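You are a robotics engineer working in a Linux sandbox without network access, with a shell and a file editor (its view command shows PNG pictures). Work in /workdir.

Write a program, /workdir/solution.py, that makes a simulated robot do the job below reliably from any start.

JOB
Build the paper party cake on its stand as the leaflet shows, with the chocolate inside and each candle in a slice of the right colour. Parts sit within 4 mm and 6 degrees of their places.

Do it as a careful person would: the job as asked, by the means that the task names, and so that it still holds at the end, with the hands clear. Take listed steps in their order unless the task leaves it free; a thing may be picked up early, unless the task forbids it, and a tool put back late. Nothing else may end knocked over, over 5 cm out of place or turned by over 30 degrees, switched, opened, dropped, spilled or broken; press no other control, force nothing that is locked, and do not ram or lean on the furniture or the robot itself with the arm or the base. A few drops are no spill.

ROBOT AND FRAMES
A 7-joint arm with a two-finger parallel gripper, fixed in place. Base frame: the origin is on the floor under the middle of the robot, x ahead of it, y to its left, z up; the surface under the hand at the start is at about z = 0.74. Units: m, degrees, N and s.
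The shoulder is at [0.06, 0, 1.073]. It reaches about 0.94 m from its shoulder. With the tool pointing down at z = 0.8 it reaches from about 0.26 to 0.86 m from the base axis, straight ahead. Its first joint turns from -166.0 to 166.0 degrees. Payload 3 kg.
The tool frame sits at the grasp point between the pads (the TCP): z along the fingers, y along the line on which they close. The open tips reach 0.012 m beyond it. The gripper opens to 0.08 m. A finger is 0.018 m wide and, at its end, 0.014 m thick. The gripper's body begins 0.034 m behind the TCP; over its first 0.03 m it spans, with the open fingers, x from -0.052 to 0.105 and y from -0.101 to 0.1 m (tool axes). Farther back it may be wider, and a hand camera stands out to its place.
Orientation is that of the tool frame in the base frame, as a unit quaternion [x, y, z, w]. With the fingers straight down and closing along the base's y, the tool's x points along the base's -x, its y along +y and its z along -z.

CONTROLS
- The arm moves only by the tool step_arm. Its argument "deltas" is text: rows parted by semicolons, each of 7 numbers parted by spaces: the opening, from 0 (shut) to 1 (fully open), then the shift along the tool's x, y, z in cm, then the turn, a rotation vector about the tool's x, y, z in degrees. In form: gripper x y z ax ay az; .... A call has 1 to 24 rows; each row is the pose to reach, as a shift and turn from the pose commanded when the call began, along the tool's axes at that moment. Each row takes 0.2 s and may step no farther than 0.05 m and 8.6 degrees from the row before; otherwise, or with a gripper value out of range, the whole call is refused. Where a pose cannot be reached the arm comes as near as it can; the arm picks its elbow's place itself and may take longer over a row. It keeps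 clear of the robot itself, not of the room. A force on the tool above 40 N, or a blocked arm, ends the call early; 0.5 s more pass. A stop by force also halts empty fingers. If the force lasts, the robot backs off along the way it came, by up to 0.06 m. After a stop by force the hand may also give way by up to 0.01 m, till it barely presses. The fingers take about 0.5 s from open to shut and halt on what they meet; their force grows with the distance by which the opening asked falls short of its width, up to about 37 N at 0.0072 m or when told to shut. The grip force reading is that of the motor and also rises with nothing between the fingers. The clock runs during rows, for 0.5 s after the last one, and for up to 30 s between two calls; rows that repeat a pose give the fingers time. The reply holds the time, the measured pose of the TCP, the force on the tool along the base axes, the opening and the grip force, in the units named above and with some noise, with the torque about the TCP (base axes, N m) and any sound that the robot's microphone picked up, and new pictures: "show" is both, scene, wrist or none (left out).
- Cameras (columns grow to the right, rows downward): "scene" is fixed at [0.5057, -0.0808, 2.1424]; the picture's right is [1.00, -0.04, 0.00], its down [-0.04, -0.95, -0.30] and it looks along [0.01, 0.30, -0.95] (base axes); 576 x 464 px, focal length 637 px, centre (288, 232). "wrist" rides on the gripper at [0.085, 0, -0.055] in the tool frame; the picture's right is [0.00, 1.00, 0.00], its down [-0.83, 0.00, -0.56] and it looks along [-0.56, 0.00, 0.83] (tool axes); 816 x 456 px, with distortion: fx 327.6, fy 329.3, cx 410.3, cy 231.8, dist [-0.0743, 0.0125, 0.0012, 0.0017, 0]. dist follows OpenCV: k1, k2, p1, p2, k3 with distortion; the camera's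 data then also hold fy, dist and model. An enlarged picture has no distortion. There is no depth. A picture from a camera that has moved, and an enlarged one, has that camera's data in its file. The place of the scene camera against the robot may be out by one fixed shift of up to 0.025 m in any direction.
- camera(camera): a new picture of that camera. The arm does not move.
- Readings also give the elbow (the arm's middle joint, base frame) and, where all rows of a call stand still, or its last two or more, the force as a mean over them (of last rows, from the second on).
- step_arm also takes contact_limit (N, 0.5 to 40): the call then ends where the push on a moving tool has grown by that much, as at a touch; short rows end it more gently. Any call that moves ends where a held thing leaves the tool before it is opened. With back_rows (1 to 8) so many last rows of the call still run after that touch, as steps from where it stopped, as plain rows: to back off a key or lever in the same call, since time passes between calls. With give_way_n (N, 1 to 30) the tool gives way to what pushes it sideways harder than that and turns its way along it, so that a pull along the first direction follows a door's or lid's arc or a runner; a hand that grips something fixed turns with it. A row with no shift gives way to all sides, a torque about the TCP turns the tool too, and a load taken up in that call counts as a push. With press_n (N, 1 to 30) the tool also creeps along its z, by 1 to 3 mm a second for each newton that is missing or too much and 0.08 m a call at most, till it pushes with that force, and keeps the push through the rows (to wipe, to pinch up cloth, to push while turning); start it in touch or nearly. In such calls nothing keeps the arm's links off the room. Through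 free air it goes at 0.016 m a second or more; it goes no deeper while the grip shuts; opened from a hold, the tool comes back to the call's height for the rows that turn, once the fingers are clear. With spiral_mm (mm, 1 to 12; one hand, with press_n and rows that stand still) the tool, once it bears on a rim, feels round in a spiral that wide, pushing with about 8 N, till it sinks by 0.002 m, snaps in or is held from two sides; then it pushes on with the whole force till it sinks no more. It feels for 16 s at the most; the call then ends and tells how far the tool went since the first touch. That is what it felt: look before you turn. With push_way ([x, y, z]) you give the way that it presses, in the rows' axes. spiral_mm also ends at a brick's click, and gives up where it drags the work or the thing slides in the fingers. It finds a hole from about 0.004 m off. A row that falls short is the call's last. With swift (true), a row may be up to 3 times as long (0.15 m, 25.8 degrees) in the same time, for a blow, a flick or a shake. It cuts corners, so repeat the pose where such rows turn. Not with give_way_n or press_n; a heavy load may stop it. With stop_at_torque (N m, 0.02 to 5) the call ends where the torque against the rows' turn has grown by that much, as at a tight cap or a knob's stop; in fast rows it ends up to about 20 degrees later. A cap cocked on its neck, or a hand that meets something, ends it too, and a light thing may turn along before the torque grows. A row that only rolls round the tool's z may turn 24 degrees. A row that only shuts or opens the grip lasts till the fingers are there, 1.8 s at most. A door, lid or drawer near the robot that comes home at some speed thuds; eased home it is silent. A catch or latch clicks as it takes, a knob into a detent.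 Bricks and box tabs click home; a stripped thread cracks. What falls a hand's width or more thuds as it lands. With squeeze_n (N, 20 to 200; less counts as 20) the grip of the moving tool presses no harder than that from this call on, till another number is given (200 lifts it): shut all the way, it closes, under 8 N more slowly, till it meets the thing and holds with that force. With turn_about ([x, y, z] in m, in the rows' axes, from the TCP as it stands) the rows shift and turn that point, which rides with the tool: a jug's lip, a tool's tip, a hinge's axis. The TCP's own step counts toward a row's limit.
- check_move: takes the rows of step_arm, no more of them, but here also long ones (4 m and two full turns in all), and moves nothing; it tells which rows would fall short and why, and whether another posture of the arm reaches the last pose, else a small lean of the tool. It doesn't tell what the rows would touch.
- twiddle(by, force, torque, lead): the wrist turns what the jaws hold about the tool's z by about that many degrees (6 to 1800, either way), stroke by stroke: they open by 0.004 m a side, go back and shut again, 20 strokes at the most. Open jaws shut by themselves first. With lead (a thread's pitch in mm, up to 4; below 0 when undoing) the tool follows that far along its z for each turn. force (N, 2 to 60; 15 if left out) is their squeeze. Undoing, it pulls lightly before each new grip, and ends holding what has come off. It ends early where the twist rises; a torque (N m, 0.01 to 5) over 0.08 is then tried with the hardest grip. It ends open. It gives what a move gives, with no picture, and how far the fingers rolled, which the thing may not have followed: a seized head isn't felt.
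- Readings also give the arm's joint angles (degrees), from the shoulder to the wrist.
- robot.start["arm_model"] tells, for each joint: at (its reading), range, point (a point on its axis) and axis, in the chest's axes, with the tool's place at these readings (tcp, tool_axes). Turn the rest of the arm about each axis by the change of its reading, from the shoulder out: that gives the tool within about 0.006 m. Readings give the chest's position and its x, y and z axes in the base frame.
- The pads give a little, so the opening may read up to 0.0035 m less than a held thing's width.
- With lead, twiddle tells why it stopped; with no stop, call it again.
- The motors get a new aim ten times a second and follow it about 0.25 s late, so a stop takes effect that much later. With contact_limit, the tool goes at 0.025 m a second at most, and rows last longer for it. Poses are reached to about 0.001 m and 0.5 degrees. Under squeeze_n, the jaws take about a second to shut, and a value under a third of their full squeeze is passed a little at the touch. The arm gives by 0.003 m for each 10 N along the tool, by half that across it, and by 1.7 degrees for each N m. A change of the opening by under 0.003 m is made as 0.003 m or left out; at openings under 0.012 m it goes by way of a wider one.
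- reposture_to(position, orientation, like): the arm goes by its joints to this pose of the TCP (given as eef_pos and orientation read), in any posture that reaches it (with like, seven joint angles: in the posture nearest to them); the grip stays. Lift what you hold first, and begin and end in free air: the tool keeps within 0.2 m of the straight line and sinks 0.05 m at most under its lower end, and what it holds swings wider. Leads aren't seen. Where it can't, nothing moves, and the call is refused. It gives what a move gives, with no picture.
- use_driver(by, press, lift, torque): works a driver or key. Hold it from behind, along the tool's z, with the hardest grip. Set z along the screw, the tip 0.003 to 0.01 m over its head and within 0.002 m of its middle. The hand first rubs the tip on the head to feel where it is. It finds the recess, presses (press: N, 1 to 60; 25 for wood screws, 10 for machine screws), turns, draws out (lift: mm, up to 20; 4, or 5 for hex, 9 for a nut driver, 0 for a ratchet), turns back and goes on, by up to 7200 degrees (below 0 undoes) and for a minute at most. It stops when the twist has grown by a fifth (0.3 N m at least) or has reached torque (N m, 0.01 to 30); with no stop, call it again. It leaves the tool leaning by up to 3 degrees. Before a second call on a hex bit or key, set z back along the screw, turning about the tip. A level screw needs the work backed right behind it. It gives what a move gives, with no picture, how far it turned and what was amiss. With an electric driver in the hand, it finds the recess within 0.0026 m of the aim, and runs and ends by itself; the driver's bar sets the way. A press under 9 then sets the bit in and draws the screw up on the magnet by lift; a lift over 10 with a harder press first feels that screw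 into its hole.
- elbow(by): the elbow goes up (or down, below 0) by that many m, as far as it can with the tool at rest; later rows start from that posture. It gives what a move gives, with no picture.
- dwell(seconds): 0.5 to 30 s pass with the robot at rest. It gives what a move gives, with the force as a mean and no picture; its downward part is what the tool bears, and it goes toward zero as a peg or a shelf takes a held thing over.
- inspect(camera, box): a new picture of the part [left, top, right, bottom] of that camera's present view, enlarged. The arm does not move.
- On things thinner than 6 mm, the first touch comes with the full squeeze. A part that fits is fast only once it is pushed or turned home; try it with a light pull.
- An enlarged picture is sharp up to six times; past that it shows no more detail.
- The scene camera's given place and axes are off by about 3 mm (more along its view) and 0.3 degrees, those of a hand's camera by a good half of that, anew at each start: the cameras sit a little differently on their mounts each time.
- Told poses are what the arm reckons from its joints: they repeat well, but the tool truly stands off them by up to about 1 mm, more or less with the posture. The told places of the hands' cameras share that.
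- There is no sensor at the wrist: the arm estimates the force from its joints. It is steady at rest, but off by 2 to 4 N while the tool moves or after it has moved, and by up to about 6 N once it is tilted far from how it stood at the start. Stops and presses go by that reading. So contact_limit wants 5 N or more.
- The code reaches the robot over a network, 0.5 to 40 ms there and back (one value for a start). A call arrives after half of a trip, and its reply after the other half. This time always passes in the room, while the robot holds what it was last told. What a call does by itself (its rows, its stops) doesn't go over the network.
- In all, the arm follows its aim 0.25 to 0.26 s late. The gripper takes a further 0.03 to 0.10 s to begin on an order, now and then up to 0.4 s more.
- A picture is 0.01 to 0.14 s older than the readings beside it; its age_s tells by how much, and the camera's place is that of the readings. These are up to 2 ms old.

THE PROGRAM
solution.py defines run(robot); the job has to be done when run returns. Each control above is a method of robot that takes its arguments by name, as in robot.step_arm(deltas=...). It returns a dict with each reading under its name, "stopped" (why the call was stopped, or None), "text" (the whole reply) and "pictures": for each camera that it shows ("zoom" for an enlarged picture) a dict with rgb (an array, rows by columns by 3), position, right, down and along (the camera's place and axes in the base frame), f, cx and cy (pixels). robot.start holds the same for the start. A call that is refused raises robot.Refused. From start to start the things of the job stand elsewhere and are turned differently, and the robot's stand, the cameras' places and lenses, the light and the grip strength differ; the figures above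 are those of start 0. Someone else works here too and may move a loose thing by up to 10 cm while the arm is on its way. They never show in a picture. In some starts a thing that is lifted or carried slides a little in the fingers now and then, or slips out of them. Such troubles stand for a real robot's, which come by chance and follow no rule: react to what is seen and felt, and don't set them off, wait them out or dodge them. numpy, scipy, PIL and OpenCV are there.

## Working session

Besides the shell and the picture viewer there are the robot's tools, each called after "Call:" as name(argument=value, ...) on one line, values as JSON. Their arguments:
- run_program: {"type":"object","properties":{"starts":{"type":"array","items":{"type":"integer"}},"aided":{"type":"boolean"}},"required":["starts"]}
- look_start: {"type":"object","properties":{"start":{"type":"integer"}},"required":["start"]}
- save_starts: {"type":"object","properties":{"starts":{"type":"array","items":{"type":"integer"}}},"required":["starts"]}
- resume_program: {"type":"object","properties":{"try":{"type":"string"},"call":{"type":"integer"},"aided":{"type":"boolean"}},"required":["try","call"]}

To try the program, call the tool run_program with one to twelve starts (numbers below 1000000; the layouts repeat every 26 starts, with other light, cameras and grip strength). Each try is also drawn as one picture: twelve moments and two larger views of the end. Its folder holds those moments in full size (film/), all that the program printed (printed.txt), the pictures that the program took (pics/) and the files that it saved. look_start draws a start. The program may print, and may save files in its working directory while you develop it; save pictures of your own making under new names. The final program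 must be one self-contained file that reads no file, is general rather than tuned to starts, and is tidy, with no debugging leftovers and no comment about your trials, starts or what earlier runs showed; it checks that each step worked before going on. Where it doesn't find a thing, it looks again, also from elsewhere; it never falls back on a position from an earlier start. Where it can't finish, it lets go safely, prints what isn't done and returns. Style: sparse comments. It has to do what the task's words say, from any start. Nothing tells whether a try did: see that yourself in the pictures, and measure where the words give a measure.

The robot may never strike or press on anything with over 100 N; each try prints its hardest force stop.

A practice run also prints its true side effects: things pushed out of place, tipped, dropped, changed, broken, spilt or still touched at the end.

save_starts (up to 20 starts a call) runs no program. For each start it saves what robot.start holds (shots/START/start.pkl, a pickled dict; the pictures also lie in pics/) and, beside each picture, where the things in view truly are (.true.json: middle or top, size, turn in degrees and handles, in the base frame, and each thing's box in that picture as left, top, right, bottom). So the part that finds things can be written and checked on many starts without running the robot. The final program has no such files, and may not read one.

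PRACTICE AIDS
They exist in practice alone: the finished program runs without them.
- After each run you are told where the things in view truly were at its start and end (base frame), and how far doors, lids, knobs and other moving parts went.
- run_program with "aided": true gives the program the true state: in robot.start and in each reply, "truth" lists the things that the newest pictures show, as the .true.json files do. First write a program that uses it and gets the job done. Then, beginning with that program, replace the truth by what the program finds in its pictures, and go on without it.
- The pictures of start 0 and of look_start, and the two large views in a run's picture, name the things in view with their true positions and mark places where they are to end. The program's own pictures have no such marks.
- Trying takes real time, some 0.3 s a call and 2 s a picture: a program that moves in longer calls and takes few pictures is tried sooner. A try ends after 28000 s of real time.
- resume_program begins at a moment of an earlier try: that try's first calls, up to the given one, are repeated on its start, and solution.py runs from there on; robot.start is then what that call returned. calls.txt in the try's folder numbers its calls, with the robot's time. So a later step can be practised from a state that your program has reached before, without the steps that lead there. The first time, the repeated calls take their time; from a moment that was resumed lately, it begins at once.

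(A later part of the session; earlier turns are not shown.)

```bash
cd /workdir && wc -l src/*.py && cat src/g_job.py
```

```text
   93 src/a_head.py
  100 src/b_shape.py
  194 src/c_vision.py
  178 src/d_parts.py
  232 src/e_arm.py
  312 src/f_table.py
  526 src/g_job.py
 1635 total
# ---------------------------------------------------------------- building

PITCHES = (0, 10, -10, 20, -20, 30, -30, 40, -40)
STEEP_PITCHES = (30, -30, 40, -40, 50, -50, 60, -60, 70, 80)
GAP_TO_TAKE, GAP_TO_LEAVE = 10 * MM, 6 * MM
SEATED = 1.3 * MM

# on the host, at an offset in its frame, turned by yaw against the stand or by any multiple of period more
Seat = namedtuple('Seat', 'host offset yaw period')


def grasp_at(x, y, z, across, pitch, back=0):
    return pose(np.array([x, y, z]) * MM) @ turn('z', across - 90) @ pose((back * MM, 0, 0)) @ DOWN @ turn('y', pitch)


def grasps(kind, stretched=False):
    """Poses of the tool in the part's frame, each with the width that it holds and a cost.
    Stretched ones lean far and hold with the very fingertips."""
    for (n, (x, y, across, width)), (m, tip), flip, pitch in itertools.product(
            enumerate(kind.grips), enumerate(kind.tips), (0, 180) if kind.period == 360 else (0,),
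            STEEP_PITCHES if stretched else PITCHES):
        cost = 3 * (n > 0) + 1.5 * m + (abs(pitch) / 20) ** 1.5 + max(-pitch, 0) / 20 + 6 * (pitch < -30)
        shifts = [(0, 0)]
        if stretched and kind.give:
            shifts += [(6, 0)] + list(itertools.product((13, 17), (0, 8, -8))) * (kind is SLICE and n == 0)
        for back, skew in shifts:
            grasp = grasp_at(x, y, tip + np.abs(flat(pitch)[:2]) @ (12, 9), across + flip + skew, pitch, back * np.sign(pitch))
            yield grasp, width * MM, cost + back / 3 + abs(skew) / 4


def lying_grasps(kind):
    """Grasps of a lying stick with a corner of the fingertips; those that slant toward its foot can stand it up."""
    for pitch, side in itertools.product((45, 55, 65, 90, 110, 130), (1, -1)):
        cos, sin, _ = flat(pitch)
        z, back = (25 if kind is STAR else 36) + 12 * cos - 9 * sin, 12 * sin + 9 * abs(cos) - 2.5
        yield grasp_at(0, 0, z, 0, pitch * side, back * side), 7 * MM, (side < 0) + pitch / 20


def spins(period):
    return np.array([turn('z', a) for a in range(0, 360, period or 6)])


def tip_height(grasp, width):
    return apply(grasp, finger_skin(width))[:, 2].min()


class Builder(Table):
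    as_taken = None
    due = ()  # the parts of the present step

    def built(self):
        return [part for part in self.parts if part.seat]

    def place_of(self, seat):
        return pose(apply(level(seat.host.T), seat.offset), self.stand.T[:3, :3]) @ turn('z', seat.yaw)

    def seats(self, part):
        """The free places for this part in the cake."""
        kind = part.kind
        if kind is SLICE:
            seats = [Seat(self.stand, tuple(flat(bay) * BAY_RADIUS), bay, kind.period) for bay in BAYS[part.colour]]
        else:
            under, height = STACK[kind]
            seats = [Seat(host, (0, 0, height * MM), 0, kind.period) for host in [self.stand] + self.built()
                     if host.kind is under and (kind is not CANDLE or host.colour == CANDLE_GOES_IN[part.colour])]
        return [seat for seat in seats if part in self.due and self.is_free(seat, part)]

    def sockets(self, part):
        """Where a stick can stand for a while: out of the way in a slice that isn't its own, later in a holder."""
        if not part.kind.housed:
            return []
        if part in self.due or self.due[0].kind is CANDLE:
            seats = [Seat(thing, (0, 0, 0), 0, 0) for thing in self.fixtures if thing.kind is HOLDER]
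        else:
            seats = [Seat(host, (0, 0, STACK[CANDLE][1] * MM), host.seat.yaw, part.kind.period) for host in self.built()
                     if host.kind is SLICE and (part.kind is STAR or host.colour != CANDLE_GOES_IN[part.colour])]
        return [seat for seat in seats if self.is_free(seat, part)]

    def is_free(self, seat, part):
        T = self.place_of(seat)
        return not any(other.seat == seat or other.kind.housed and apart(other.T, T) < 0.012 for other in self.things([part]))

    def waysides(self, part):
        """Clear places on the mat where the part can be set down to be taken anew."""
        places = cuboid(np.arange(-0.33, 0.34, 0.015), np.arange(-0.17, 0.075, 0.015), [0])
        poses = np.array([self.mat.T @ pose(place) for place in places])
        relief, size = self.relief(part), norm(part.kind.shape.corners[:, :2], axis=1).max()
        cost = 10 * np.abs(norm(poses[:, :2, 3], axis=1) - 0.55)
        for radius in np.arange(0, size + 0.065, 5 * MM):
            taken = relief.room(poses, ring(radius, MM, 48))[Relief.WIDE] < 0
            cost[taken] += np.inf if radius < size + 5 * MM else 1
        return [Seat(self.mat, tuple(places[k]), 0, 0) for k in np.argsort(cost)[:40:5] if np.isfinite(cost[k])]

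    def heights(self, kind, seat, grasp, width):
        """How far over the seat the part first meets it, and how far over it the fingers must let go."""
        if seat.host is self.mat:
            return 0.0, 0.0
        return kind.entry, max(kind.rim + 1.2 * MM - tip_height(grasp, width), 0.0)

    def hindrance(self, relief, poses, opening, point):
        """Awkwardness, and more where something stands between the camera and the point (in the tool's frame)."""
        blind = relief.room(poses, np.linspace(point, self.arm.mount[:3, 3], 25)[2:])[Relief.TIGHT] < 0
        return self.awkwardness(relief, poses, opening) + 5 * blind + np.abs(self.arm.posture(poses)[2]) / 300

    def landings(self, relief, kind, grasp, width, seats):
        """The ways to set down a part held like that, the least awkward first: cost, seat and the tool's pose."""
        found = []
        for seat in seats:
            rise = self.heights(kind, seat, grasp, width)[1]
            poses = shifted(self.place_of(seat), UP * rise) @ spins(seat.period) @ grasp
            costs = self.hindrance(relief, poses, width + GAP_TO_LEAVE, apply(inv(grasp), UP * (kind.rim + 3 * MM)))
            found += [(cost, seat, tool) for cost, tool in zip(costs, poses) if np.isfinite(cost)]
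        return sorted(found, key=lambda landing: landing[0])

    def plans(self, part, stretched=False, without=()):
        """The ways to take the part; one that serves for a seat costs less than one that needs a stop."""
        relief, kind = self.relief(part, *without), part.kind
        seats = self.seats(part) or self.sockets(part)
        for grasp, width, cost in lying_grasps(kind) if part.lying else grasps(kind, stretched):
            turned = spins(kind.period) @ grasp
            costs = cost + self.hindrance(relief, part.T @ turned, width + GAP_TO_TAKE, apply(inv(grasp), UP * kind.height / 2))
            if np.isfinite(costs.min()):
                landing = min([30] + [cost for cost, _, _ in self.landings(relief, kind, grasp, width, seats)])
                yield costs.min() + landing, part, turned[costs.argmin()], width

    def in_the_way(self, part):
        """The sticks that have to leave their holders before the part can be taken."""
        sticks = [thing for thing in self.things(self.due) if self.sockets(thing) and self.holders_at(thing.T)]

        def enough(group):
            return any(any(self.plans(part, stretched, group)) for stretched in (False, True))

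        if not enough(sticks):
            return []
        for stick in sorted(sticks, key=lambda stick: -apart(stick.T, part.T)):
            if enough(rest := [other for other in sticks if other is not stick]):
                sticks = rest
        return sticks

    def choose(self, parts):
        """The best grasp on any of the parts, or else on a stick that stands in the way."""
        if parts[0] in self.due and not self.seats(parts[0]):
            parts = [thing for thing in self.things(self.due) if thing.kind is CANDLE and not thing.seat
                     and not self.holders_at(thing.T)] or parts
        for stretched in (False, True):
            plans = sorted((plan for part in parts for plan in self.plans(part, stretched)), key=lambda plan: plan[0])
            for cost, part, grasp, width in plans[:12]:
                if self.route(self.relief(), self.clear_of(part, part.T @ grasp)):
                    return cost, part, grasp, width
        for part in parts * (parts[0] in self.due):
            if sticks := self.in_the_way(part):
                return self.choose(sticks)
        for part in parts:
            part.forget()
        raise Setback(f'no way to take the {parts[0]}')

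    # -- looking closely

    def close_up(self, *point_sets, margin=8 * MM):
        points = np.vstack(point_sets)
        return self.arm.look(np.vstack([points + margin * axis for axis in np.vstack([np.eye(3), -np.eye(3)])]))

    def screens(self, part):
        """The solids that may hide the part, which the holder or box that it is in doesn't."""
        own = [thing for thing in self.parts if thing.kind is BOX and part.kind is CHOCOLATE]
        return self.blockers(part, *own, *self.holders_at(part.T) * (part.shape is part.kind.housed))

    def sight(self, part):
        """Sets a loose part's pose by a close picture."""
        view, blockers = self.close_up(part.corners), self.screens(part)
        leans = askew(part.T) or part.kind.housed and part.shape is not part.kind.housed
        spread = doubt((2, 2, 1), (3, 3, 3) if leans else (0.5, 0.5, 3))
        T, share = fit(part.shape, view, part.T, spread, blockers, FROM_AFAR)
        if share < 0.75:
            guesses = search(part.shape, view, [shifted(part.T, UP * z * MM) for z in (-3, 0, 3)], 8 * MM, 0.8 * MM, blockers)
            T, share = best_of((T, share + 0.04), *(fit(part.shape, view, guess, spread, blockers) for guess in guesses))
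        if share < 0.55:
            part.forget()
            raise Setback(f'the {part} is not where it was')
        part.T = self.settled(part.kind, T, view.eye, part.kind.bottom(part.T)) if part.lying else T

    def sight_held(self, view):
        """Finds how the part sits in the fingers; it is squashed a little, and may have slid or swung."""
        kind, shape, tool, blockers = self.held.kind, self.held.shape, view.tool, self.screens(self.held)
        give = 1 - kind.give * self.arm.state['grip_force'] / self.width
        squash = inv(self.as_taken) @ np.diag([1, give, 1, 1]) @ self.as_taken
        swing = 1 if kind is CHOCOLATE else 4

        def refine(T, reaches=(3, 2, 1.2, 0.7, 0.5)):
            spread = doubt((2, 1, 2), (1, swing, 2), tool, T[:3, 3] - tool[:3, 3])
            return fit(shape, view, T, spread, blockers, reaches)

        expected = tool @ self.as_taken @ squash
        if visible_edges(view, shape, expected, blockers)[0][:, 6].sum() < 0.08 * shape.bulk:
            return
        T, share = best_of(refine(expected, (0.7, 0.5, 0.5)), refine(expected))
        if share < 0.8:
            guesses = [tool @ turn('y', a * swing) @ self.as_taken @ squash for a in range(-7, 8)]
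            guesses = search(shape, view, guesses, 16 * MM, 0.8 * MM, blockers, tool[:3, [0, 2]].T)
            T, share = best_of((T, share + 0.04), *map(refine, guesses[:5]))
        if share < 0.55:
            raise Setback(f'the {self.held} is not seen in the fingers')
        self.in_hand = inv(tool) @ T @ inv(squash)
        slide = difference(self.as_taken, self.in_hand)
        if norm(slide[:3]) > 3 * MM or norm(slide[3:]) > np.radians(4):
            self.as_taken = self.in_hand
        view.hand += shape.solids_at(T)

    def sight_cake(self, view, host=None):
        """Sets the poses of the stand and all on it as this picture shows them."""
        things = [self.stand] + self.built()
        whole = Shape()
        for thing in things:
            whole.join(thing.kind.shape, inv(self.stand.T) @ thing.T)
        T, share = fit(whole, view, self.stand.T, doubt((1.5, 1.5, 1), (0.1, 0.1, 0.5)), self.blockers(*things))
        if share > 0.4:
            change = level(T) @ inv(self.stand.T)
            for thing in things:
                thing.T = change @ thing.T
        if host not in (None, self.stand, self.mat):
            T, share = fit(host.kind.shape, view, host.T, doubt((0.7, 0.7, 0.3), (0.2, 0.2, 1.5)), self.blockers(host),
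                           reaches=(1.5, 1, 0.7, 0.5))
            if share > 0.5:
                host.T = T

    # -- taking and setting down

    def clear_of(self, part, tool):
        """The pose from which the open fingers come down on the part."""
        way = unit(UP - tool[:3, 1] * tool[2, 1])
        if part.kind is STAR and abs(tool[:3, 1] @ part.T[:3, 0]) > 0.7:  # held by its stick, under its points
            way = -part.T[:3, 1] * np.sign(tool[:3, 2] @ part.T[:3, 1])
        rise = (part.corners @ way).max() - (apply(tool, finger_skin(WIDEST)) @ way).min() + 10 * MM
        return shifted(tool, way * max(rise, 8 * MM))

    def grip(self, parts):
        arm = self.arm
        _, part, grasp, width = self.choose(parts)
        self.travel(self.clear_of(part, part.T @ grasp))
        arm.open_to(width + GAP_TO_TAKE)
        self.sight(part)
        if not np.isfinite(self.awkwardness(self.relief(part), (part.T @ grasp)[None], width + GAP_TO_LEAVE)[0]):
            raise Setback(f'the {part} has to be taken another way')
        above = self.clear_of(part, part.T @ grasp)
        try:
            arm.move(above)
            for limit in (TOUCH, TOUCH + 2, TOUCH + 2):
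                touched = arm.move(part.T @ grasp, contact_limit=limit)
                if touched and apart(part.T @ grasp, arm.pose) < 2 * MM:
                    arm.move(shifted(arm.pose, UP * 1.2 * MM))
                    break
                if touched and limit > TOUCH:
                    raise Obstacle(f'something is in the way at the {part}')
                self.sight(part)
                if apart(part.T @ grasp, arm.pose) < 1 * MM:
                    break
            self.in_hand = self.as_taken = inv(arm.pose) @ part.T
            (arm.pinch if part.kind.give else arm.clasp)(width)
            if not arm.holds:
                raise Setback(f'the {part} was not gripped')
        except Setback:
            arm.open_to(width + GAP_TO_TAKE)
            arm.move(above)
            raise
        self.held, self.width = part, width
        if part.kind.housed:
            part.shape = part.kind.shape

    def take(self, parts):
        self.grip(parts)
        self.run_path(self.arm.between(self.arm.aim, shifted(self.arm.aim, UP * 20 * MM), 5 * MM))

    def over(self, seat, gap):
        """The tool's pose that holds the part so far over its seat, turned as little as need be."""
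        T = self.place_of(seat)
        yaw = heading(level(inv(T) @ self.arm.pose @ self.in_hand)[:2, 0])
        return shifted(T @ turn('z', yaw - wrap(yaw, seat.period) if seat.period else yaw), UP * gap) @ inv(self.in_hand)

    def line_up(self, seat, gap):
        """Brings the held part over its seat, by pictures that show both."""
        arm, kind = self.arm, self.held.kind
        for attempt in range(5):
            around = apply(self.place_of(seat), ring(45, kind.rim / MM, 8) * MM)
            view = self.close_up(apply(arm.pose @ self.in_hand, kind.shape.corners), around, margin=4 * MM)
            self.sight_held(view)
            self.sight_cake(view, seat.host)
            goal = self.over(seat, gap)
            miss = difference(arm.pose @ self.in_hand, goal @ self.in_hand)
            if attempt and np.hypot(*miss[:2]) < (0.4 + 0.1 * attempt) * MM and norm(miss[3:]) < np.radians(1):
                return
            if not np.isfinite(self.awkwardness(self.relief(), goal[None], self.width)[0]):
                raise Setback(f'the {self.held} has turned in the fingers')
            above = shifted(goal, UP * 4 * MM)
            if arm.follow(arm.between(arm.aim, above) + [above, goal, goal], contact_limit=TOUCH + 2):
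                raise Setback(f'the {self.held} met something over its seat')

    def lower(self, seat, rise):
        """Lowers the part until it bears; returns how far over its seat it then is."""
        arm, kind = self.arm, self.held.kind
        for push in (TOUCH, 10):
            arm.move(self.over(seat, rise or -(0.3 * push - 0.8) * MM), 5 * MM, contact_limit=push)
            view = self.close_up(apply(arm.pose @ self.in_hand, kind.shape.corners), margin=15 * MM)
            self.sight_held(view)
            self.sight_cake(view)
            miss = (arm.pose @ self.in_hand - self.place_of(seat))[:3, 3] - UP * rise
            if miss[2] < SEATED or norm(miss[:2]) > 1.5 * MM:
                break
        return miss[2]

    def carry(self):
        """Takes the held part over its seat, or else over a place from which it can be taken anew."""
        part, grasp, relief = self.held, inv(self.in_hand), self.relief()
        for places in (self.seats, self.sockets if part.kind.housed else self.waysides):
            for _, seat, tool in self.landings(relief, part.kind, grasp, self.width, places(part))[:12]:
                entry, rise = self.heights(part.kind, seat, grasp, self.width)
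                if path := self.route(relief, shifted(tool, UP * (entry - rise + 15 * MM))):
                    self.run_path(path)
                    return seat, entry, rise
        self.drop_off()
        raise Setback(f'the {part} has to be taken anew')

    def put(self):
        arm, part = self.arm, self.held
        seat, entry, rise = self.carry()
        self.line_up(seat, entry + (6 if part.kind.housed else 3) * MM)
        if self.lower(seat, rise) > SEATED:
            self.run_path(arm.between(arm.aim, self.over(seat, entry + 8 * MM), 10 * MM))
            raise Setback(f'the {part} did not go home')
        part.T = shifted(arm.pose @ self.in_hand, -UP * rise)
        self.let_go(part)
        self.check(part, seat)

    def let_go(self, part):
        self.held = None
        self.arm.open_to(self.width + GAP_TO_LEAVE)
        self.arm.move(self.clear_of(part, self.arm.aim), 10 * MM)

    def drop_off(self):
        """Lets go as low as can be over a clear place, turned so that the part is easy to take again."""
        arm, part, relief = self.arm, self.held, self.relief()
        load = np.vstack([finger_skin(self.width + GAP_TO_TAKE), apply(self.in_hand, part.kind.skin)])
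        options = []
        for seat, yaw in itertools.product(self.waysides(part)[:3], range(0, 360, 60)):
            tool = self.place_of(seat) @ turn('z', yaw) @ DOWN
            tool = shifted(tool, UP * (self.mat.T[2, 3] - apply(tool, load)[:, 2].min() + 1 * MM))
            if np.isfinite(self.awkwardness(relief, tool[None], self.width + GAP_TO_TAKE)[0]):
                part.T = tool @ self.in_hand
                options.append((min([99] + [plan[0] for plan in self.plans(part)]), tool))
        for _, tool in sorted(options, key=lambda option: option[0]):
            if path := self.route(relief, shifted(tool, UP * 30 * MM)):
                self.run_path(path)
                arm.move(tool, contact_limit=TOUCH)
                part.T = arm.pose @ self.in_hand
                self.let_go(part)
                return part.forget()
        raise Setback(f'no way to set the {part} down')

    def sight_placed(self, part, seat, view):
        """The part's pose and the share borne out: squarely home, unless the picture shows it otherwise."""
        shape, blockers = part.shape, self.screens(part)
        home = level(pose((*part.T[:2, 3], self.place_of(seat)[2, 3]), part.T[:3, :3]))
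        home, fair = fit(shape, view, home, doubt((2, 2, 0.15), (0.1, 0.1, 2)), blockers, FROM_AFAR)
        T, share = fit(shape, view, part.T, doubt((1.5, 1.5, 1.5), (3, 3, 2)), blockers)
        return T if share > fair + 0.1 and T[2, 3] > home[2, 3] else home, max(fair, share)

    def check_inside(self, part, seat):
        """Looks into the box for the chocolate's colour."""
        for aside in (0, 90):
            if self.view_from_near(self.place_of(seat)[:3, 3], 0.18, aside, 85):
                view = self.arm.look(self.stand.corners)
                if self.coverage(view, colour_masks(view, self.gains)[part.colour], BOX, seat.host.T) > 0.03:
                    part.T, part.seat = self.place_of(seat), seat
                    return
        part.forget()
        raise Setback(f'the {part} is not in the box')

    def check(self, part, seat):
        """Sees whether the part sits where it was put, and looks again from elsewhere if it doesn't seem to."""
        final = seat in self.seats(part)
        if final and part.kind is CHOCOLATE:
            return self.check_inside(part, seat)
        best = (part.T, 0.0)
        for view_point in (None, (0.18, 0, 65), (0.18, 90, 50)):
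            if view_point is None or self.view_from_near(part.T[:3, 3], *view_point):
                view = self.close_up(part.corners, margin=15 * MM)
                self.sight_cake(view)
                T, share = best = best_of(best, self.sight_placed(part, seat, view))
                if share > 0.55 and (not final or self.sits(T, seat)):
                    break
        if best[1] < 0.5:
            part.forget()
            raise Setback(f'the {part} is not where it was put')
        part.T = best[0]
        if final:
            if not self.sits(part.T, seat):
                raise Setback(f'the {part} sits badly')
            part.seat = seat

    def yaw_in(self, T, seat):
        return wrap(heading((inv(self.place_of(seat)) @ T)[:2, 0]), seat.period) if seat.period else 0

    def sits(self, T, seat, within=3 * MM):
        return apart(T, self.place_of(seat)) < within and tilt(T) < 5 and abs(self.yaw_in(T, seat)) < 3.5

    def straighten(self, part, seat):
        """Turns a stick back without drawing it from its hole."""
        self.due = [part]
        self.grip([part])
        part.T = part.T @ turn('z', -self.yaw_in(part.T, seat))
        self.arm.move(part.T @ inv(self.in_hand))
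        self.let_go(part)
        self.check(part, seat)

    # -- the whole job

    def look_in_seat(self, part):
        """A part that was lost over its place may have come to rest in it."""
        for seat in self.seats(part):
            T = self.place_of(seat)
            if part.lost_at is not None and norm((T[:3, 3] - part.lost_at)[:2]) < 25 * MM:
                part.T = T
                try:
                    self.check(part, seat)
                except Setback:
                    part.T = None
                return

    def recover(self, setback):
        """Looks for what was lost, and for all loose parts if something stood where nothing was expected."""
        arm = self.arm
        if self.held and not arm.holds:
            self.held.T = arm.pose @ self.in_hand
            self.held.T[2, 3] = self.mat.T[2, 3]
            self.held.forget()
            self.held = None
            arm.open_to(self.width + GAP_TO_LEAVE)
        if not self.held:
            for part in self.things(self.fixtures + self.built()):
                if isinstance(setback, Obstacle) and not part.kind.housed:
                    part.forget()
            for part in self.missing():
                self.look_in_seat(part)
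            self.survey()

    def do_step(self, parts):
        self.due, setback, in_a_row = parts, None, 0
        for _ in range(16 + 6 * len(parts)):
            todo = [part for part in parts if not part.seat]
            if not todo:
                return
            try:
                if setback:
                    if self.held and self.arm.holds and in_a_row > 2:
                        self.drop_off()
                    self.recover(setback)
                    setback = None
                    continue
                if not self.held:
                    if not (seen := [part for part in todo if part.T is not None]):
                        raise Setback(f'the {todo[0]} was not found')
                    self.take(seen)
                self.put()
                in_a_row = 0
            except Setback as reason:
                print(f'Trying again: {reason}.')
                setback, in_a_row = reason, in_a_row + 1
                if in_a_row > 6:
                    break
        if not all(part.seat for part in parts):
            raise Stuck(str(setback or f'the {parts[0]} could not be placed'))

    def review(self):
        """Looks the cake over from several sides, the star edge on; what has been disturbed counts as not placed."""
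        doubtful, seen = [part for part in self.built() if part.kind is not CHOCOLATE], {}
        lengthways = wrap(heading(self.stand.T[:2, 0]) - heading(self.stand.T[:3, 3] - self.arm.shoulder))
        for aside in lengthways + np.array([0, 180, 135, 45, 90]):
            if doubtful and self.view_from_near(self.stand.T[:3, 3] + UP * 0.06, 0.22, aside, 55):
                view = self.close_up(*[part.corners for part in self.built()])
                self.sight_cake(view)
                for part in doubtful[:]:
                    guesses = [part.T @ turn('z', a) for a in ((0, -9, 9) if part.kind is STAR else (0,))]
                    T, share = best_of(*(fit(part.kind.shape, view, T, doubt((1.5, 1.5, 0.5), (2, 2, 4)), self.blockers(part))
                                         for T in guesses))
                    if share > 0.5:
                        seen[part] = T = level(T) if part.kind.housed else T
                        if self.sits(T, part.seat, 4 * MM):
                            doubtful.remove(part)
        for part in doubtful:
            print(f'The {part} has been disturbed.')
            if part not in seen:
                part.forget()
                continue
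            seat, part.T, part.seat = part.seat, seen[part], None
            if part.kind is STAR and apart(part.T, self.place_of(seat)) < 4 * MM:
                with contextlib.suppress(Setback):
                    self.straighten(part, seat)

    def build(self):
        self.get_bearings()
        for _ in range(2):
            for kind, colour, _ in STEPS:
                self.do_step([part for part in self.parts if (part.kind, part.colour) == (kind, colour)])
            self.review()
            if len(self.built()) == len(self.parts):
                return

    def give_up(self):
        self.arm.calls = 0
        try:
            if self.held:
                self.drop_off()
        except (Setback, self.arm.robot.Refused):
            self.arm.move(shifted(self.arm.pose, -UP * 0.2), contact_limit=TOUCH)
            self.let_go(self.held)


def run(robot):
    builder = Builder(Arm(robot))
    try:
        builder.build()
    except (Stuck, Setback, robot.Refused) as reason:
        print(f'Stopped: {reason}.')
        builder.give_up()
    for part in builder.parts:
        if not part.seat:
            print(f'Not done: the {part} is not in its place.')
```

```bash
cd /workdir && cat src/f_table.py && cat dev/n.sh dev/show.py dev/calls.py dev/job_run.py dev/replay.py
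```

```text
# ---------------------------------------------------------------- what is where

BORNE_OUT = 0.6
MAT_PLANES = planes_of(MAT.shape.corners * (1, 1, 9))


class Thing:
    def __init__(self, kind, colour='', T=None):
        self.kind, self.colour, self.T = kind, colour, T
        self.shape = kind.shape  # as it is looked for
        self.seat = None  # its place in the cake, once it is there
        self.lost_at = None

    def forget(self):
        self.lost_at, self.T, self.seat = self.T[:3, 3], None, None

    @property
    def lying(self):
        return bool(self.kind.housed) and tilt(self.T) > 45

    def __str__(self):
        return f'{self.colour} {self.kind.name}'.replace('gold candle', 'yellow candle')

    @property
    def hulls(self):
        return [apply(self.T, hull) for hull in self.kind.shape.hulls]

    @property
    def corners(self):
        return apply(self.T, self.kind.shape.corners)

    @property
    def solids(self):
        return self.kind.shape.solids_at(self.T)


class Table:
    """Finds the things, keeps their places, and moves the hand among them."""

    def __init__(self, arm):
        self.arm = arm
        self.stand, self.mat, self.leaflet = Thing(STAND), Thing(MAT), Thing(LEAFLET)
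        self.fixtures = [self.stand, self.mat, self.leaflet]
        self.parts = [Thing(kind, colour) for kind, colour, count in STEPS for _ in range(count)]
        self.held = self.in_hand = None
        self.gains = 1.0

    def things(self, but=()):
        return [thing for thing in self.fixtures + self.parts
                if thing.T is not None and thing is not self.held and thing not in but]

    def blockers(self, *but):
        return [planes for thing in self.things(but) for planes in thing.solids]

    def relief(self, *but):
        return Relief(self.mat.T, [hull for thing in self.things(but) for hull in thing.hulls])

    def missing(self):
        return [part for part in self.parts if part.T is None]

    def holders_at(self, T):
        return [thing for thing in self.fixtures if thing.kind is HOLDER and apart(thing.T, T) < 0.012]

    # -- moving about

    def body_room(self, relief, poses):
        twists = self.arm.posture(poses)[2] + self.arm.twist_middle
        wrists = poses @ np.array([turn('z', 180 - twist) for twist in twists])
        return np.minimum(relief.room(poses, BODY_SKIN), relief.room(wrists, WRIST_SKIN))

    def awkwardness(self, relief, poses, opening):
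        """A cost for standing in each pose, infinite where the hand would touch something or can't get."""
        cost = self.arm.strain(poses)
        able = np.isfinite(cost)
        if able.any():
            tips = relief.room(poses[able], finger_skin(opening)) < 0.8 * MM
            body = self.body_room(relief, poses[able]) < np.array([[3], [3], [8], [8]]) * MM
            cost[able] += np.where(tips[Relief.TIGHT] | body[Relief.FAIR], np.inf, (0, 4, 1, 0) @ tips + (0, 0, 4, 4) @ body)
        return cost

    def route(self, relief, goal):
        """Straight up, across as low as is safe, and straight down."""
        start = self.arm.aim
        load = finger_skin(max(self.arm.opening, self.arm.grip * WIDEST))
        if self.held:
            load = np.vstack([load, apply(self.in_hand, self.held.kind.skin)])
        lowest = min(apply(T, load)[:, 2].min() - T[2, 3] for T in (start, goal))
        least = max(min(start[2, 3], goal[2, 3]), self.mat.T[2, 3] + 0.052 - lowest)
        hub = pose(apply(self.mat.T, (0, -0.14, 0))) @ turn('z', heading(self.mat.T[:3, 1])) @ DOWN
        for corners, margin in itertools.product(([start, goal], [start, hub, goal]), (Relief.AMPLE, Relief.WIDE)):
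            for height in least + np.r_[0:0.06:0.01, 0.06:0.32:0.02]:
                tops = [shifted(T, UP * max(height - T[2, 3], 0)) for T in corners]
                across = tops[:1] + [T for A, B in zip(tops, tops[1:]) for T in self.arm.between(A, B)]
                checked = np.array([T for A, B in zip(across, across[1:]) for T in self.arm.between(A, B, 0.012)] + tops)
                if (np.isfinite(self.arm.strain(checked, slack=1)).all()
                        and relief.room(checked, load)[Relief.WIDE].min() > 7 * MM
                        and self.body_room(relief, checked)[margin].min() > 10 * MM):
                    return self.arm.between(start, tops[0], 0.02) + across + tops[-1:] + self.arm.between(
                        tops[-1], goal, 0.02) + [goal]
        return None

    def run_path(self, path):
        stopped = self.arm.follow(path)
        if stopped:
            raise Obstacle(f'the move was stopped ({stopped})')
        self.arm.raise_elbow()

    def travel(self, goal):
        path = self.route(self.relief(), goal)
        if path is None:
            raise Setback('no clear way')
        self.run_path(path)

    def view_from_near(self, point, distance, aside=0, slope=65):
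        """Takes the camera where it sees the point, as nearly as it can from the asked side and slope."""
        outward = heading(point - self.arm.shoulder)
        options = np.array(list(itertools.product(range(-180, 180, 15), (0, -10, 10, -20), (1, 1.2, 1.5))))
        poses = np.array([self.arm.facing(point, distance * far, outward + aside + bearing, slope + steeper)
                          for bearing, steeper, far in options])
        relief = self.relief()
        cost = np.abs(options - (0, 0, 1)) @ (1 / 15, 1 / 6, 10) + self.awkwardness(relief, poses, self.arm.opening)
        for k in np.argsort(cost)[:12]:
            if np.isfinite(cost[k]) and (path := self.route(relief, poses[k])):
                self.run_path(path)
                return True
        return False

    # -- the fixed things

    def stand_spots(self, view):
        level = pose(self.arm.shoulder * (1, 1, 0) + UP * (TABLE_HEIGHT + MAT_THICKNESS + PLATE))
        found = spots(view, colour_masks(view)['pale'], level, (0.9, 0.9), COLOURS['pale'][3], 0.3)
        return [spot for spot in found if 0.35 < norm(spot - level[:3, 3]) < 0.85][:3]

    def spot_stand(self, view, spot):
        guesses = search(STAND.shape, view, [pose(spot) @ turn('z', a) for a in range(0, 60, 4)], 0.045, 2.5 * MM)
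        return best_of(*(fit(STAND.shape, view, T, doubt((4, 4, 6), (1, 1, 3)), reaches=(6, 4, 3, 2, 1.2, 0.7))
                         for T in guesses[:3]))

    def find_stand(self):
        arm, pictures = self.arm, self.arm.robot.start['pictures']
        hints = [spot for name in ('wrist', 'scene') for spot in self.stand_spots(View(pictures[name]))]
        ahead = heading(arm.pose[:3, 3] - arm.shoulder)
        hints += [flat(ahead + a) * 0.65 + UP * TABLE_HEIGHT for a in (0, 40, -40, 80, -80)]
        for hint in hints:
            goal = arm.facing(hint, 0.42, heading(hint - arm.shoulder), 56)
            goal[2, 3] = max(goal[2, 3], TABLE_HEIGHT + 0.31)
            if not np.isfinite(arm.strain(goal[None])[0]):
                continue
            arm.raise_elbow()
            arm.move(goal, 0.03)
            view = arm.look()
            for spot in self.stand_spots(view):
                T, share = self.spot_stand(view, spot)
                if share > BORNE_OUT:
                    self.stand.T = level(T)
                    return view
        raise Stuck('the stand was not found')

    def lay_out(self, view):
        """Takes the mat's turn and the light's tint from a picture of the stand."""
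        floor = lookup(view.rgb, view.project(apply(self.stand.T, ring(20, 0, 40) * MM))[None])[0]
        tint = np.median(floor, axis=0)
        self.gains = STAND_TINT * tint.mean() / tint
        mask = colour_masks(view, self.gains)['mat'].astype(np.float32)
        (x0, y0, _), (x1, y1, _) = MAT.shape.corners.min(0), MAT.shape.corners.max(0)
        grid = cuboid(np.linspace(x0, x1, 40), np.linspace(y0, y1, 20), [-PLATE])
        self.stand.T = max((self.stand.T @ turn('z', a) for a in range(0, 360, 60)), key=lambda T: lookup(
            mask, view.project(apply(T, grid))[None], cv2.BORDER_CONSTANT).mean())
        self.mat.T = self.stand.T @ pose(-UP * PLATE)
        self.fixtures.append(Thing(OTHER_WORK, T=self.mat.T))

    def find_leaflet(self, view):
        behind = self.mat.T @ pose((0.05, 0.2, -MAT_THICKNESS))
        guesses = search(LEAFLET.shape, view, [behind @ turn('z', a) for a in range(-45, 46, 2)], 0.16, 4 * MM)
        T, share = best_of(*(fit(LEAFLET.shape, view, T, doubt((10, 10, 2), (0.5, 0.2, 3)), reaches=(8, 5, 3, 2, 1))
                             for T in guesses[:5]))
        if share > 0.5:
            self.leaflet.T = T
        else:
            self.fixtures += [Thing(LEAFLET, T=self.mat.T @ pose((x, 0.115, -MAT_THICKNESS))) for x in (-0.05, 0.2)]

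    def calibrate(self):
        """Finds how the camera really sits on the hand, from views of the stand from all round."""
        rows, misses = [np.eye(12)[6:] / np.repeat((3 * MM, np.radians(0.3)), 3)[:, None]], [np.zeros(6)]
        scale = np.repeat((0.4 * MM, np.radians(0.12)), 3)
        for view_point in ((0.34, 0, 50), (0.26, -50, 85), (0.18, -95, 60), (0.18, -10, 50), (0.3, 45, 55),
                           (0.18, 100, 80), (0.22, 170, 70)):
            if not self.view_from_near(self.stand.T[:3, 3], *view_point):
                continue
            view = self.arm.look(self.stand.corners)
            T, share = self.spot_stand(view, self.stand.T[:3, 3])
            T = T @ turn('z', -60 * round(heading((inv(self.stand.T) @ T)[:2, 0]) / 60))
            if share > BORNE_OUT:
                T, _ = fit(STAND.shape, view, T, doubt((9, 9, 9), (3, 3, 3)), reaches=(1, 0.7, 0.5))
                R = view.T[:3, :3]
                moves = np.block([[R, np.cross(R.T, T[:3, 3] - view.eye).T], [np.zeros((3, 3)), R]])
                rows.append(np.hstack([np.eye(6), -moves]) / scale[:, None])
                misses.append(difference(self.stand.T, T) / scale)
        if len(rows) < 4:
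            raise Stuck('the stand was seen too seldom to set the camera by')
        rows.append(np.eye(12)[3:5] / np.radians(0.05))
        x = np.linalg.lstsq(np.vstack(rows), np.concatenate(misses + [np.zeros(2)]), rcond=None)[0]
        self.stand.T = level(nudged(self.stand.T, x[:6]))
        self.mat.T = self.stand.T @ pose(-UP * PLATE)
        self.arm.fix = nudged(np.eye(4), x[6:])

    # -- the loose parts

    def rests(self, kind, eye, spot, postures):
        """Poses in which a part may lie on that line of sight: on the mat, the table or the cake, or across the mat's edge."""
        frame = self.mat.T
        eye, spot = apply(inv(frame), [eye, spot])
        low, high = MAT.shape.corners.min(0)[:2], MAT.shape.corners.max(0)[:2]
        decks = {round(thing.corners[:, 2].max() - frame[2, 3], 3) for thing in self.parts if thing.seat and thing.kind is SLICE}
        poses = []
        for posture in postures:
            middle = apply(posture, UP * 0.6 * kind.height)
            rise = middle[2] - kind.bottom(posture)
            for deck in (0, PLATE, *sorted(decks)[:1]):
                place = (eye + (spot - eye) * (deck + rise - eye[2]) / (spot[2] - eye[2]))[:2]
                beyond = np.r_[place - high, low - place]
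                if deck:
                    ways = [(np.eye(4), deck)] * int(norm(place) < 0.09)
                else:
                    ways = ([(np.eye(4), 0)] * int(beyond.max() < 0.02)
                            + [(np.eye(4), -MAT_THICKNESS)] * int(beyond.max() > -0.01)
                            + [(turn('z', 90 * k) @ turn('y', lean), -MAT_THICKNESS) for k in range(4)
                               for lean in (12, 24) if abs(beyond[k]) < 0.045 and not kind.housed])
                yaws = range(0, 360, 12) if kind is SLICE or tilt(posture) > 1 else [0]
                for (lean, ground), yaw in itertools.product(ways, yaws):
                    T = lean @ turn('z', yaw) @ posture
                    foot = place - T[:2, 2] * 0.6 * kind.height
                    poses.append(frame @ shifted(T, (*foot, ground - kind.bottom(T))))
        return poses

    def settled(self, kind, T, eye, ground):
        """The pose on the same line of sight in which the part touches the ground and isn't sunk in the mat."""
        way = (eye - T[:3, 3]) / (eye - T[:3, 3])[2]
        T = shifted(T, way * (ground - kind.bottom(T)))
        points = apply(inv(self.mat.T) @ T, kind.shape.corners)
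        return shifted(T, way * np.clip(-(points @ MAT_PLANES[:, :3].T + MAT_PLANES[:, 3]).max(1), 0, None).max())

    def locate(self, part, view, spot):
        """The share borne out, pose and shape of the best fit there: standing, or else fallen."""
        kind, blockers = part.kind, self.blockers()
        near = [planes for thing in self.things() if norm(thing.T[:3, 3] - spot) < 0.15 for planes in thing.solids]
        best = (0.0, None, None)
        for shape, postures in [(kind.housed or kind.shape, [np.eye(4)])] + FALLEN[kind] * (part.lost_at is not None):
            if best[0] > 0.75 or not (guesses := self.rests(kind, view.eye, spot, postures)):
                continue
            for guess in search(shape, view, guesses, 0.03, 1.5 * MM, near)[:4 + len(postures)]:
                spread = doubt((3, 3, 3), (6, 6, 6)) if tilt(guess) > 4 else doubt((3, 3, 1), (1.5, 1.5, 6))
                fitted, share = fit(shape, view, guess, spread, blockers, (4, 3, 2, 2, 1.2, 0.7, 0.5))
                T = self.settled(kind, fitted, view.eye, kind.bottom(guess))
                share -= 0.02 * max(apart(T, fitted) / MM - 3, 0)
                known = any(apart(other.T, T) < 0.015 for other in self.things(self.fixtures))
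                if not known and view.shows(view.project(apply(T, kind.shape.corners))).mean() > 0.6:
                    best = max(best, (share, T, shape), key=lambda result: result[0])
        return best

    def coverage(self, view, mask, kind, T):
        """How much of the part's outline the mask fills."""
        inside = view.silhouette([apply(T, hull) for hull in kind.shape.hulls]) > 0
        return (mask & inside).sum() / max(inside.sum(), 1)

    def unexplained(self, view, colour):
        """Where no known thing can account for that colour."""
        plain = [self.mat] + [self.stand] * (colour != 'white')
        plain += [part for part in self.parts if part.seat and part.kind.give and colour in ('blue', 'gold')]
        known = view.silhouette([hull for thing in self.things(plain) for hull in thing.hulls])
        return cv2.dilate(known, np.ones((5, 5), np.uint8)) == 0

    def scan(self):
        """Looks closely at each patch of colour that might be a missing part."""
        wide = self.arm.look()
        masks = colour_masks(wide, self.gains)
        frame = self.mat.T @ pose((0, -0.02, 0.025))
        for colour in ('pink', 'brown', 'white', 'blue', 'gold', 'teal'):
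            patches = masks[colour] & self.unexplained(wide, colour)
            for spot in spots(wide, patches, frame, (0.5, 0.28), COLOURS[colour][3], 0.12)[:10]:
                wanted = {part.kind: part for part in self.missing()[::-1] if part.colour == colour}.values()
                pixel = wide.project(spot[None])
                if (not wanted or unit(spot - wide.eye)[2] > -0.62 or not wide.shows(pixel, 25)[0]
                        or not lookup(self.unexplained(wide, colour).astype(np.uint8), pixel[None])[0, 0]):
                    continue
                view = self.arm.look(spot + cuboid((-48, 48), (-48, 48), (-25, 35)) * MM)
                share, T, shape, part = max(((*self.locate(part, view, spot), part) for part in wanted),
                                            key=lambda result: result[0])
                if share > BORNE_OUT and self.coverage(wide, masks[colour], part.kind, T) > 0.12:
                    part.T, part.shape = T, shape
                    if shape is part.kind.housed and not self.holders_at(T):
                        self.fixtures.append(Thing(HOLDER, T=level(T)))

    def survey(self):
        """Looks about, and again from other sides, until no part is missing."""
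        views = [(apply(self.mat.T, (x, -0.03, 0)), 0.34) for x in (0.26, 0, -0.26)]
        for first in [part.lost_at for part in self.missing() if part.lost_at is not None][:1]:
            views = [(first, 0.25)] + sorted(views, key=lambda view: norm(view[0] - first))
        for aside in (0, 60, -60):
            for point, distance in views:
                if self.missing() and self.view_from_near(point, distance, aside, 65):
                    self.scan()

    def get_bearings(self):
        view = self.find_stand()
        self.lay_out(view)
        self.find_leaflet(view)
        self.calibrate()
        self.survey()


#!/bin/sh
# notes of a run between two call numbers
echo "== $1"; awk -v a=$2 -v b=$3 '{n=substr($1,2)+0} n>=a&&n<=b' /workdir/runs/$1/notes.txt | cut -c1-${4:-160}
exec(open('/workdir/dev/lib.py').read())
def load(d):
    d=sorted(glob.glob(f'/workdir/runs/{d}'))[-1]; return pickle.load(open(d+'/log.pkl','rb'))
def view_at(L,n):
    r=L['log'][n][2]; p=list(r['pictures'].values())[0]; v=View(dict(p,rgb=cv2.imdecode(p['rgb'],1)))
    F=[f for f in L['fits'] if f[0]==n]
    if F: v.T=F[0][4]
    return v,F
if __name__=='__main__':
    L=load(sys.argv[1]); ims=[];lab=[]; raw='raw' in sys.argv
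    for n in [int(a)-1 for a in sys.argv[2:] if a.isdigit()]:
        v,F=view_at(L,n); best={}
        for _,name,T,sh,_ in F:
            if name!='cake' and sh>best.get(name,(0,-1))[1]: best[name]=(T,sh)
        im=v.rgb if raw else draw(v,[(globals()[k].shape,T) for k,(T,sh) in best.items()])
        ims.append(cv2.resize(im,(816,456))); lab.append(f'{n+1} '+' '.join(f'{k} {s:.2f}' for k,(T,s) in best.items()))
    sheet(ims,'/tmp/a.png',cols=2,labels=lab,scale=0.8 if len(ims)>2 else 0.9)
exec(open('/workdir/dev/show.py').read().split("if __name__")[0])
class R0:
    def __init__(s,st): s.start=st
L=load(sys.argv[1]); arm=Arm(R0(L['start']))
for n in range(int(sys.argv[2]),int(sys.argv[3])+1):
    name,kw,r=L['log'][n-1]
    if 'eef_pos' not in r: print(n,name); continue
    T=pose(r['eef_pos'],Rotation.from_quat(r['orientation']).as_matrix()); sp,be,tw=arm.posture(T[None])
    print(n,name,kw.get('deltas','').count(';')+1,'t%.1f'%r['clock'],np.round(r['eef_pos'],3),'tilt %.0f'%(180-tilt(T)),'sp %.0f be %.0f tw %.0f'%(sp[0]/MM,be[0],tw[0]),'q',np.round(r['joint angles']).astype(int),'op %.1f/%.1f'%(r['opening']/MM,r['grip_force']),'F',np.round(r['force'],1),(r['stopped'] or '')[:int(os.environ.get('W',60))],r.get('sound') or '')
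    if os.environ.get('TEXT'): print('    ',r['text'][:int(os.environ['TEXT'])].replace('\n',' | '))
import pickle,time,traceback
class Tap:
    """records every reply"""
    def __init__(s,robot): s.r=robot; s.start=robot.start; s.Refused=robot.Refused; s.log=[]
    def __getattr__(s,name):
        def f(**kw):
            r=getattr(s.r,name)(**kw); q=dict(r)
            if q.get('pictures'): q['pictures']={c:dict(p,rgb=cv2.imencode('.png',p['rgb'])[1]) for c,p in q['pictures'].items()}
            s.log.append((name,kw,q))
            if name=='step_arm' and (r['stopped'] or 'contact_limit' in kw or r.get('sound')):
                note('step',kw.get('contact_limit'),'stop:',str(r['stopped'])[8:17] if 'as much as was asked' in str(r['stopped']) else r['stopped'],'F',np.round(r['force'],1),'z %.4f'%r['eef_pos'][2],'open %.1f'%(r['opening']*1000),r.get('sound') or '')
            return r
        return f
NOTES=[]
def note(*a): NOTES.append(f'[{len(TAP.log)}] '+' '.join(str(x) for x in a))
def _wrap(cls,name,after=None,before=None):
    g=getattr(cls,name)
    def f(self,*a,**k):
        b=before(self,*a,**k) if before else None
        r=g(self,*a,**k)
        if after: after(self,r,b,*a,**k)
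        return r
    setattr(cls,name,f)
def _d(A,B): d=difference(A,B); return f'{(d[:3]/MM).round(1)} {np.degrees(d[3:]).round(1)}'
_fit=fit; SH=[]; FITS=[]
def fit(shape,view,T,*a,**k):
    r=_fit(shape,view,T,*a,**k); SH.append(round(float(r[1]),2))
    FITS.append((len(TAP.log)-1,next((n for n,v in globals().items() if isinstance(v,Kind) and shape in (v.shape,v.housed)),'cake'),r[0],r[1],view.T)); return r
def _sh():
    s=SH[:] if len(SH)<5 else [SH[0],'..',max(SH)]; SH.clear(); return s
_wrap(Builder,'choose',lambda s,r,b,*a: note('CHOOSE',r[1],'cost %.1f'%r[0],'pitch %.0f'%np.degrees(np.arcsin(r[2][2,0])),'w %.0f'%(r[3]/MM),'tip %.1f'%(tip_height(r[2],r[3])/MM),'r %.2f'%np.hypot(*r[1].T[:2,3])))
_wrap(Builder,'sight',lambda s,r,b,p: note(' sight',_d(b,p.T),_sh()),lambda s,p:(SH.clear(),p.T)[1])
_wrap(Builder,'sight_held',lambda s,r,b,v: note(' held',_d(b,s.in_hand),_sh(),'open %.1f/%.1f'%(s.arm.opening/MM,s.arm.state['grip_force'])),lambda s,v:(SH.clear(),s.in_hand)[1])
_wrap(Builder,'sight_cake',lambda s,r,b,v,h=None: note(' cake',_d(b[0],s.stand.T),_d(b[1],h.T) if h in s.parts else '',_sh()),lambda s,v,h=None:(SH.clear(),(s.stand.T,h and h.T))[1])
_wrap(Arm,'pinch',lambda s,r,b,*w: note(' pinch',r,'tries',(s.calls-b)//3,'%.1f/%.1fN'%(s.opening/MM,s.state['grip_force'])),lambda s,*w:s.calls)
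_wrap(Builder,'lower',lambda s,r,b,*a: note(' left %.1f'%(r/MM)))
_wrap(Builder,'sits',lambda s,r,b,T,seat,*a: note(' SITS',seat.host,r,((inv(s.place_of(seat))@T)[:3,3]/MM).round(1),'tilt %.1f'%tilt(T),'yaw %.1f'%wrap(heading((inv(s.place_of(seat))@T)[:2,0]),seat.period or 1e-3),_sh()))
_wrap(Builder,'get_bearings',lambda s,r,b: (note('fix',(s.arm.fix[:3,3]/MM).round(1),np.degrees(rotvec(s.arm.fix)).round(2),'stand',s.stand.T[:3,3],'missing',[str(p) for p in s.missing()]),
    pickle.dump(dict(fix=s.arm.fix,gains=s.gains,things=[(x.kind.name,x.colour,x.T) for x in s.fixtures+s.parts]),open('world.pkl','wb'))))
_print=print
def print(*a):
    note('PRINT',*a)
    if not a[0].startswith('Not done'): _print(f'[{len(TAP.log)}]',*a)
_run=run
def run(robot):
    global TAP,MOST_CALLS
    MOST_CALLS=DEV_CALLS
    np.set_printoptions(precision=4,suppress=True,linewidth=200)
    TAP=Tap(robot); t=time.process_time()
    try: _run(TAP)
    except Exception: print(traceback.format_exc()[-700:])
    finally:
        _print('calls',len(TAP.log),'cpu %.0f'%(time.process_time()-t),'clock',max([r.get('clock',0) for _,_,r in TAP.log]+[0]))
        open('notes.txt','w').write('\n'.join(NOTES)+'\n')
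        pickle.dump(dict(start=robot.start,log=TAP.log,fits=FITS),open('log.pkl','wb'))
DEV_CALLS=800
_wrap(Builder,'review',None,lambda s:note('REVIEW'))
_wrap(Table,'coverage',lambda s,r,b,v,m,k,T: note(' coverage',k.name,'%.2f'%r))
"""replay(run) runs that try's own program on its recorded replies and returns (namespace, builder)"""
import sys,pickle,os,cv2,numpy as np,glob
def replay(run,upto=None):
    d=sorted(glob.glob('/workdir/runs/'+run))[-1]; os.makedirs('/tmp/rp',exist_ok=True); os.chdir('/tmp/rp')
    G={'__name__':'sol'}; exec(compile(open(d+'/solution.py').read(),'sol','exec'),G); L=pickle.load(open(d+'/log.pkl','rb'))
    class Ended(BaseException): pass
    class R:
        class Refused(Exception): pass
        start=L['start']; k=0
        def __getattr__(s,name):
            def f(**kw):
                if s.k>=(upto or len(L['log'])) or L['log'][s.k][0]!=name: raise Ended
                r=dict(L['log'][s.k][2]); s.k+=1
                if r.get('pictures'): r['pictures']={c:dict(p,rgb=cv2.imdecode(p['rgb'],1)) for c,p in r['pictures'].items()}
                return r
            return f
    B=G['Builder']; made=[]; init=B.__init__
    def new(s,a): init(s,a); made.append(s)
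    B.__init__=new; G['_print']=lambda *a:None; r=R()
    try: G['run'](r)
    except Ended: pass
    print('replayed',r.k); return G,made[0]
```

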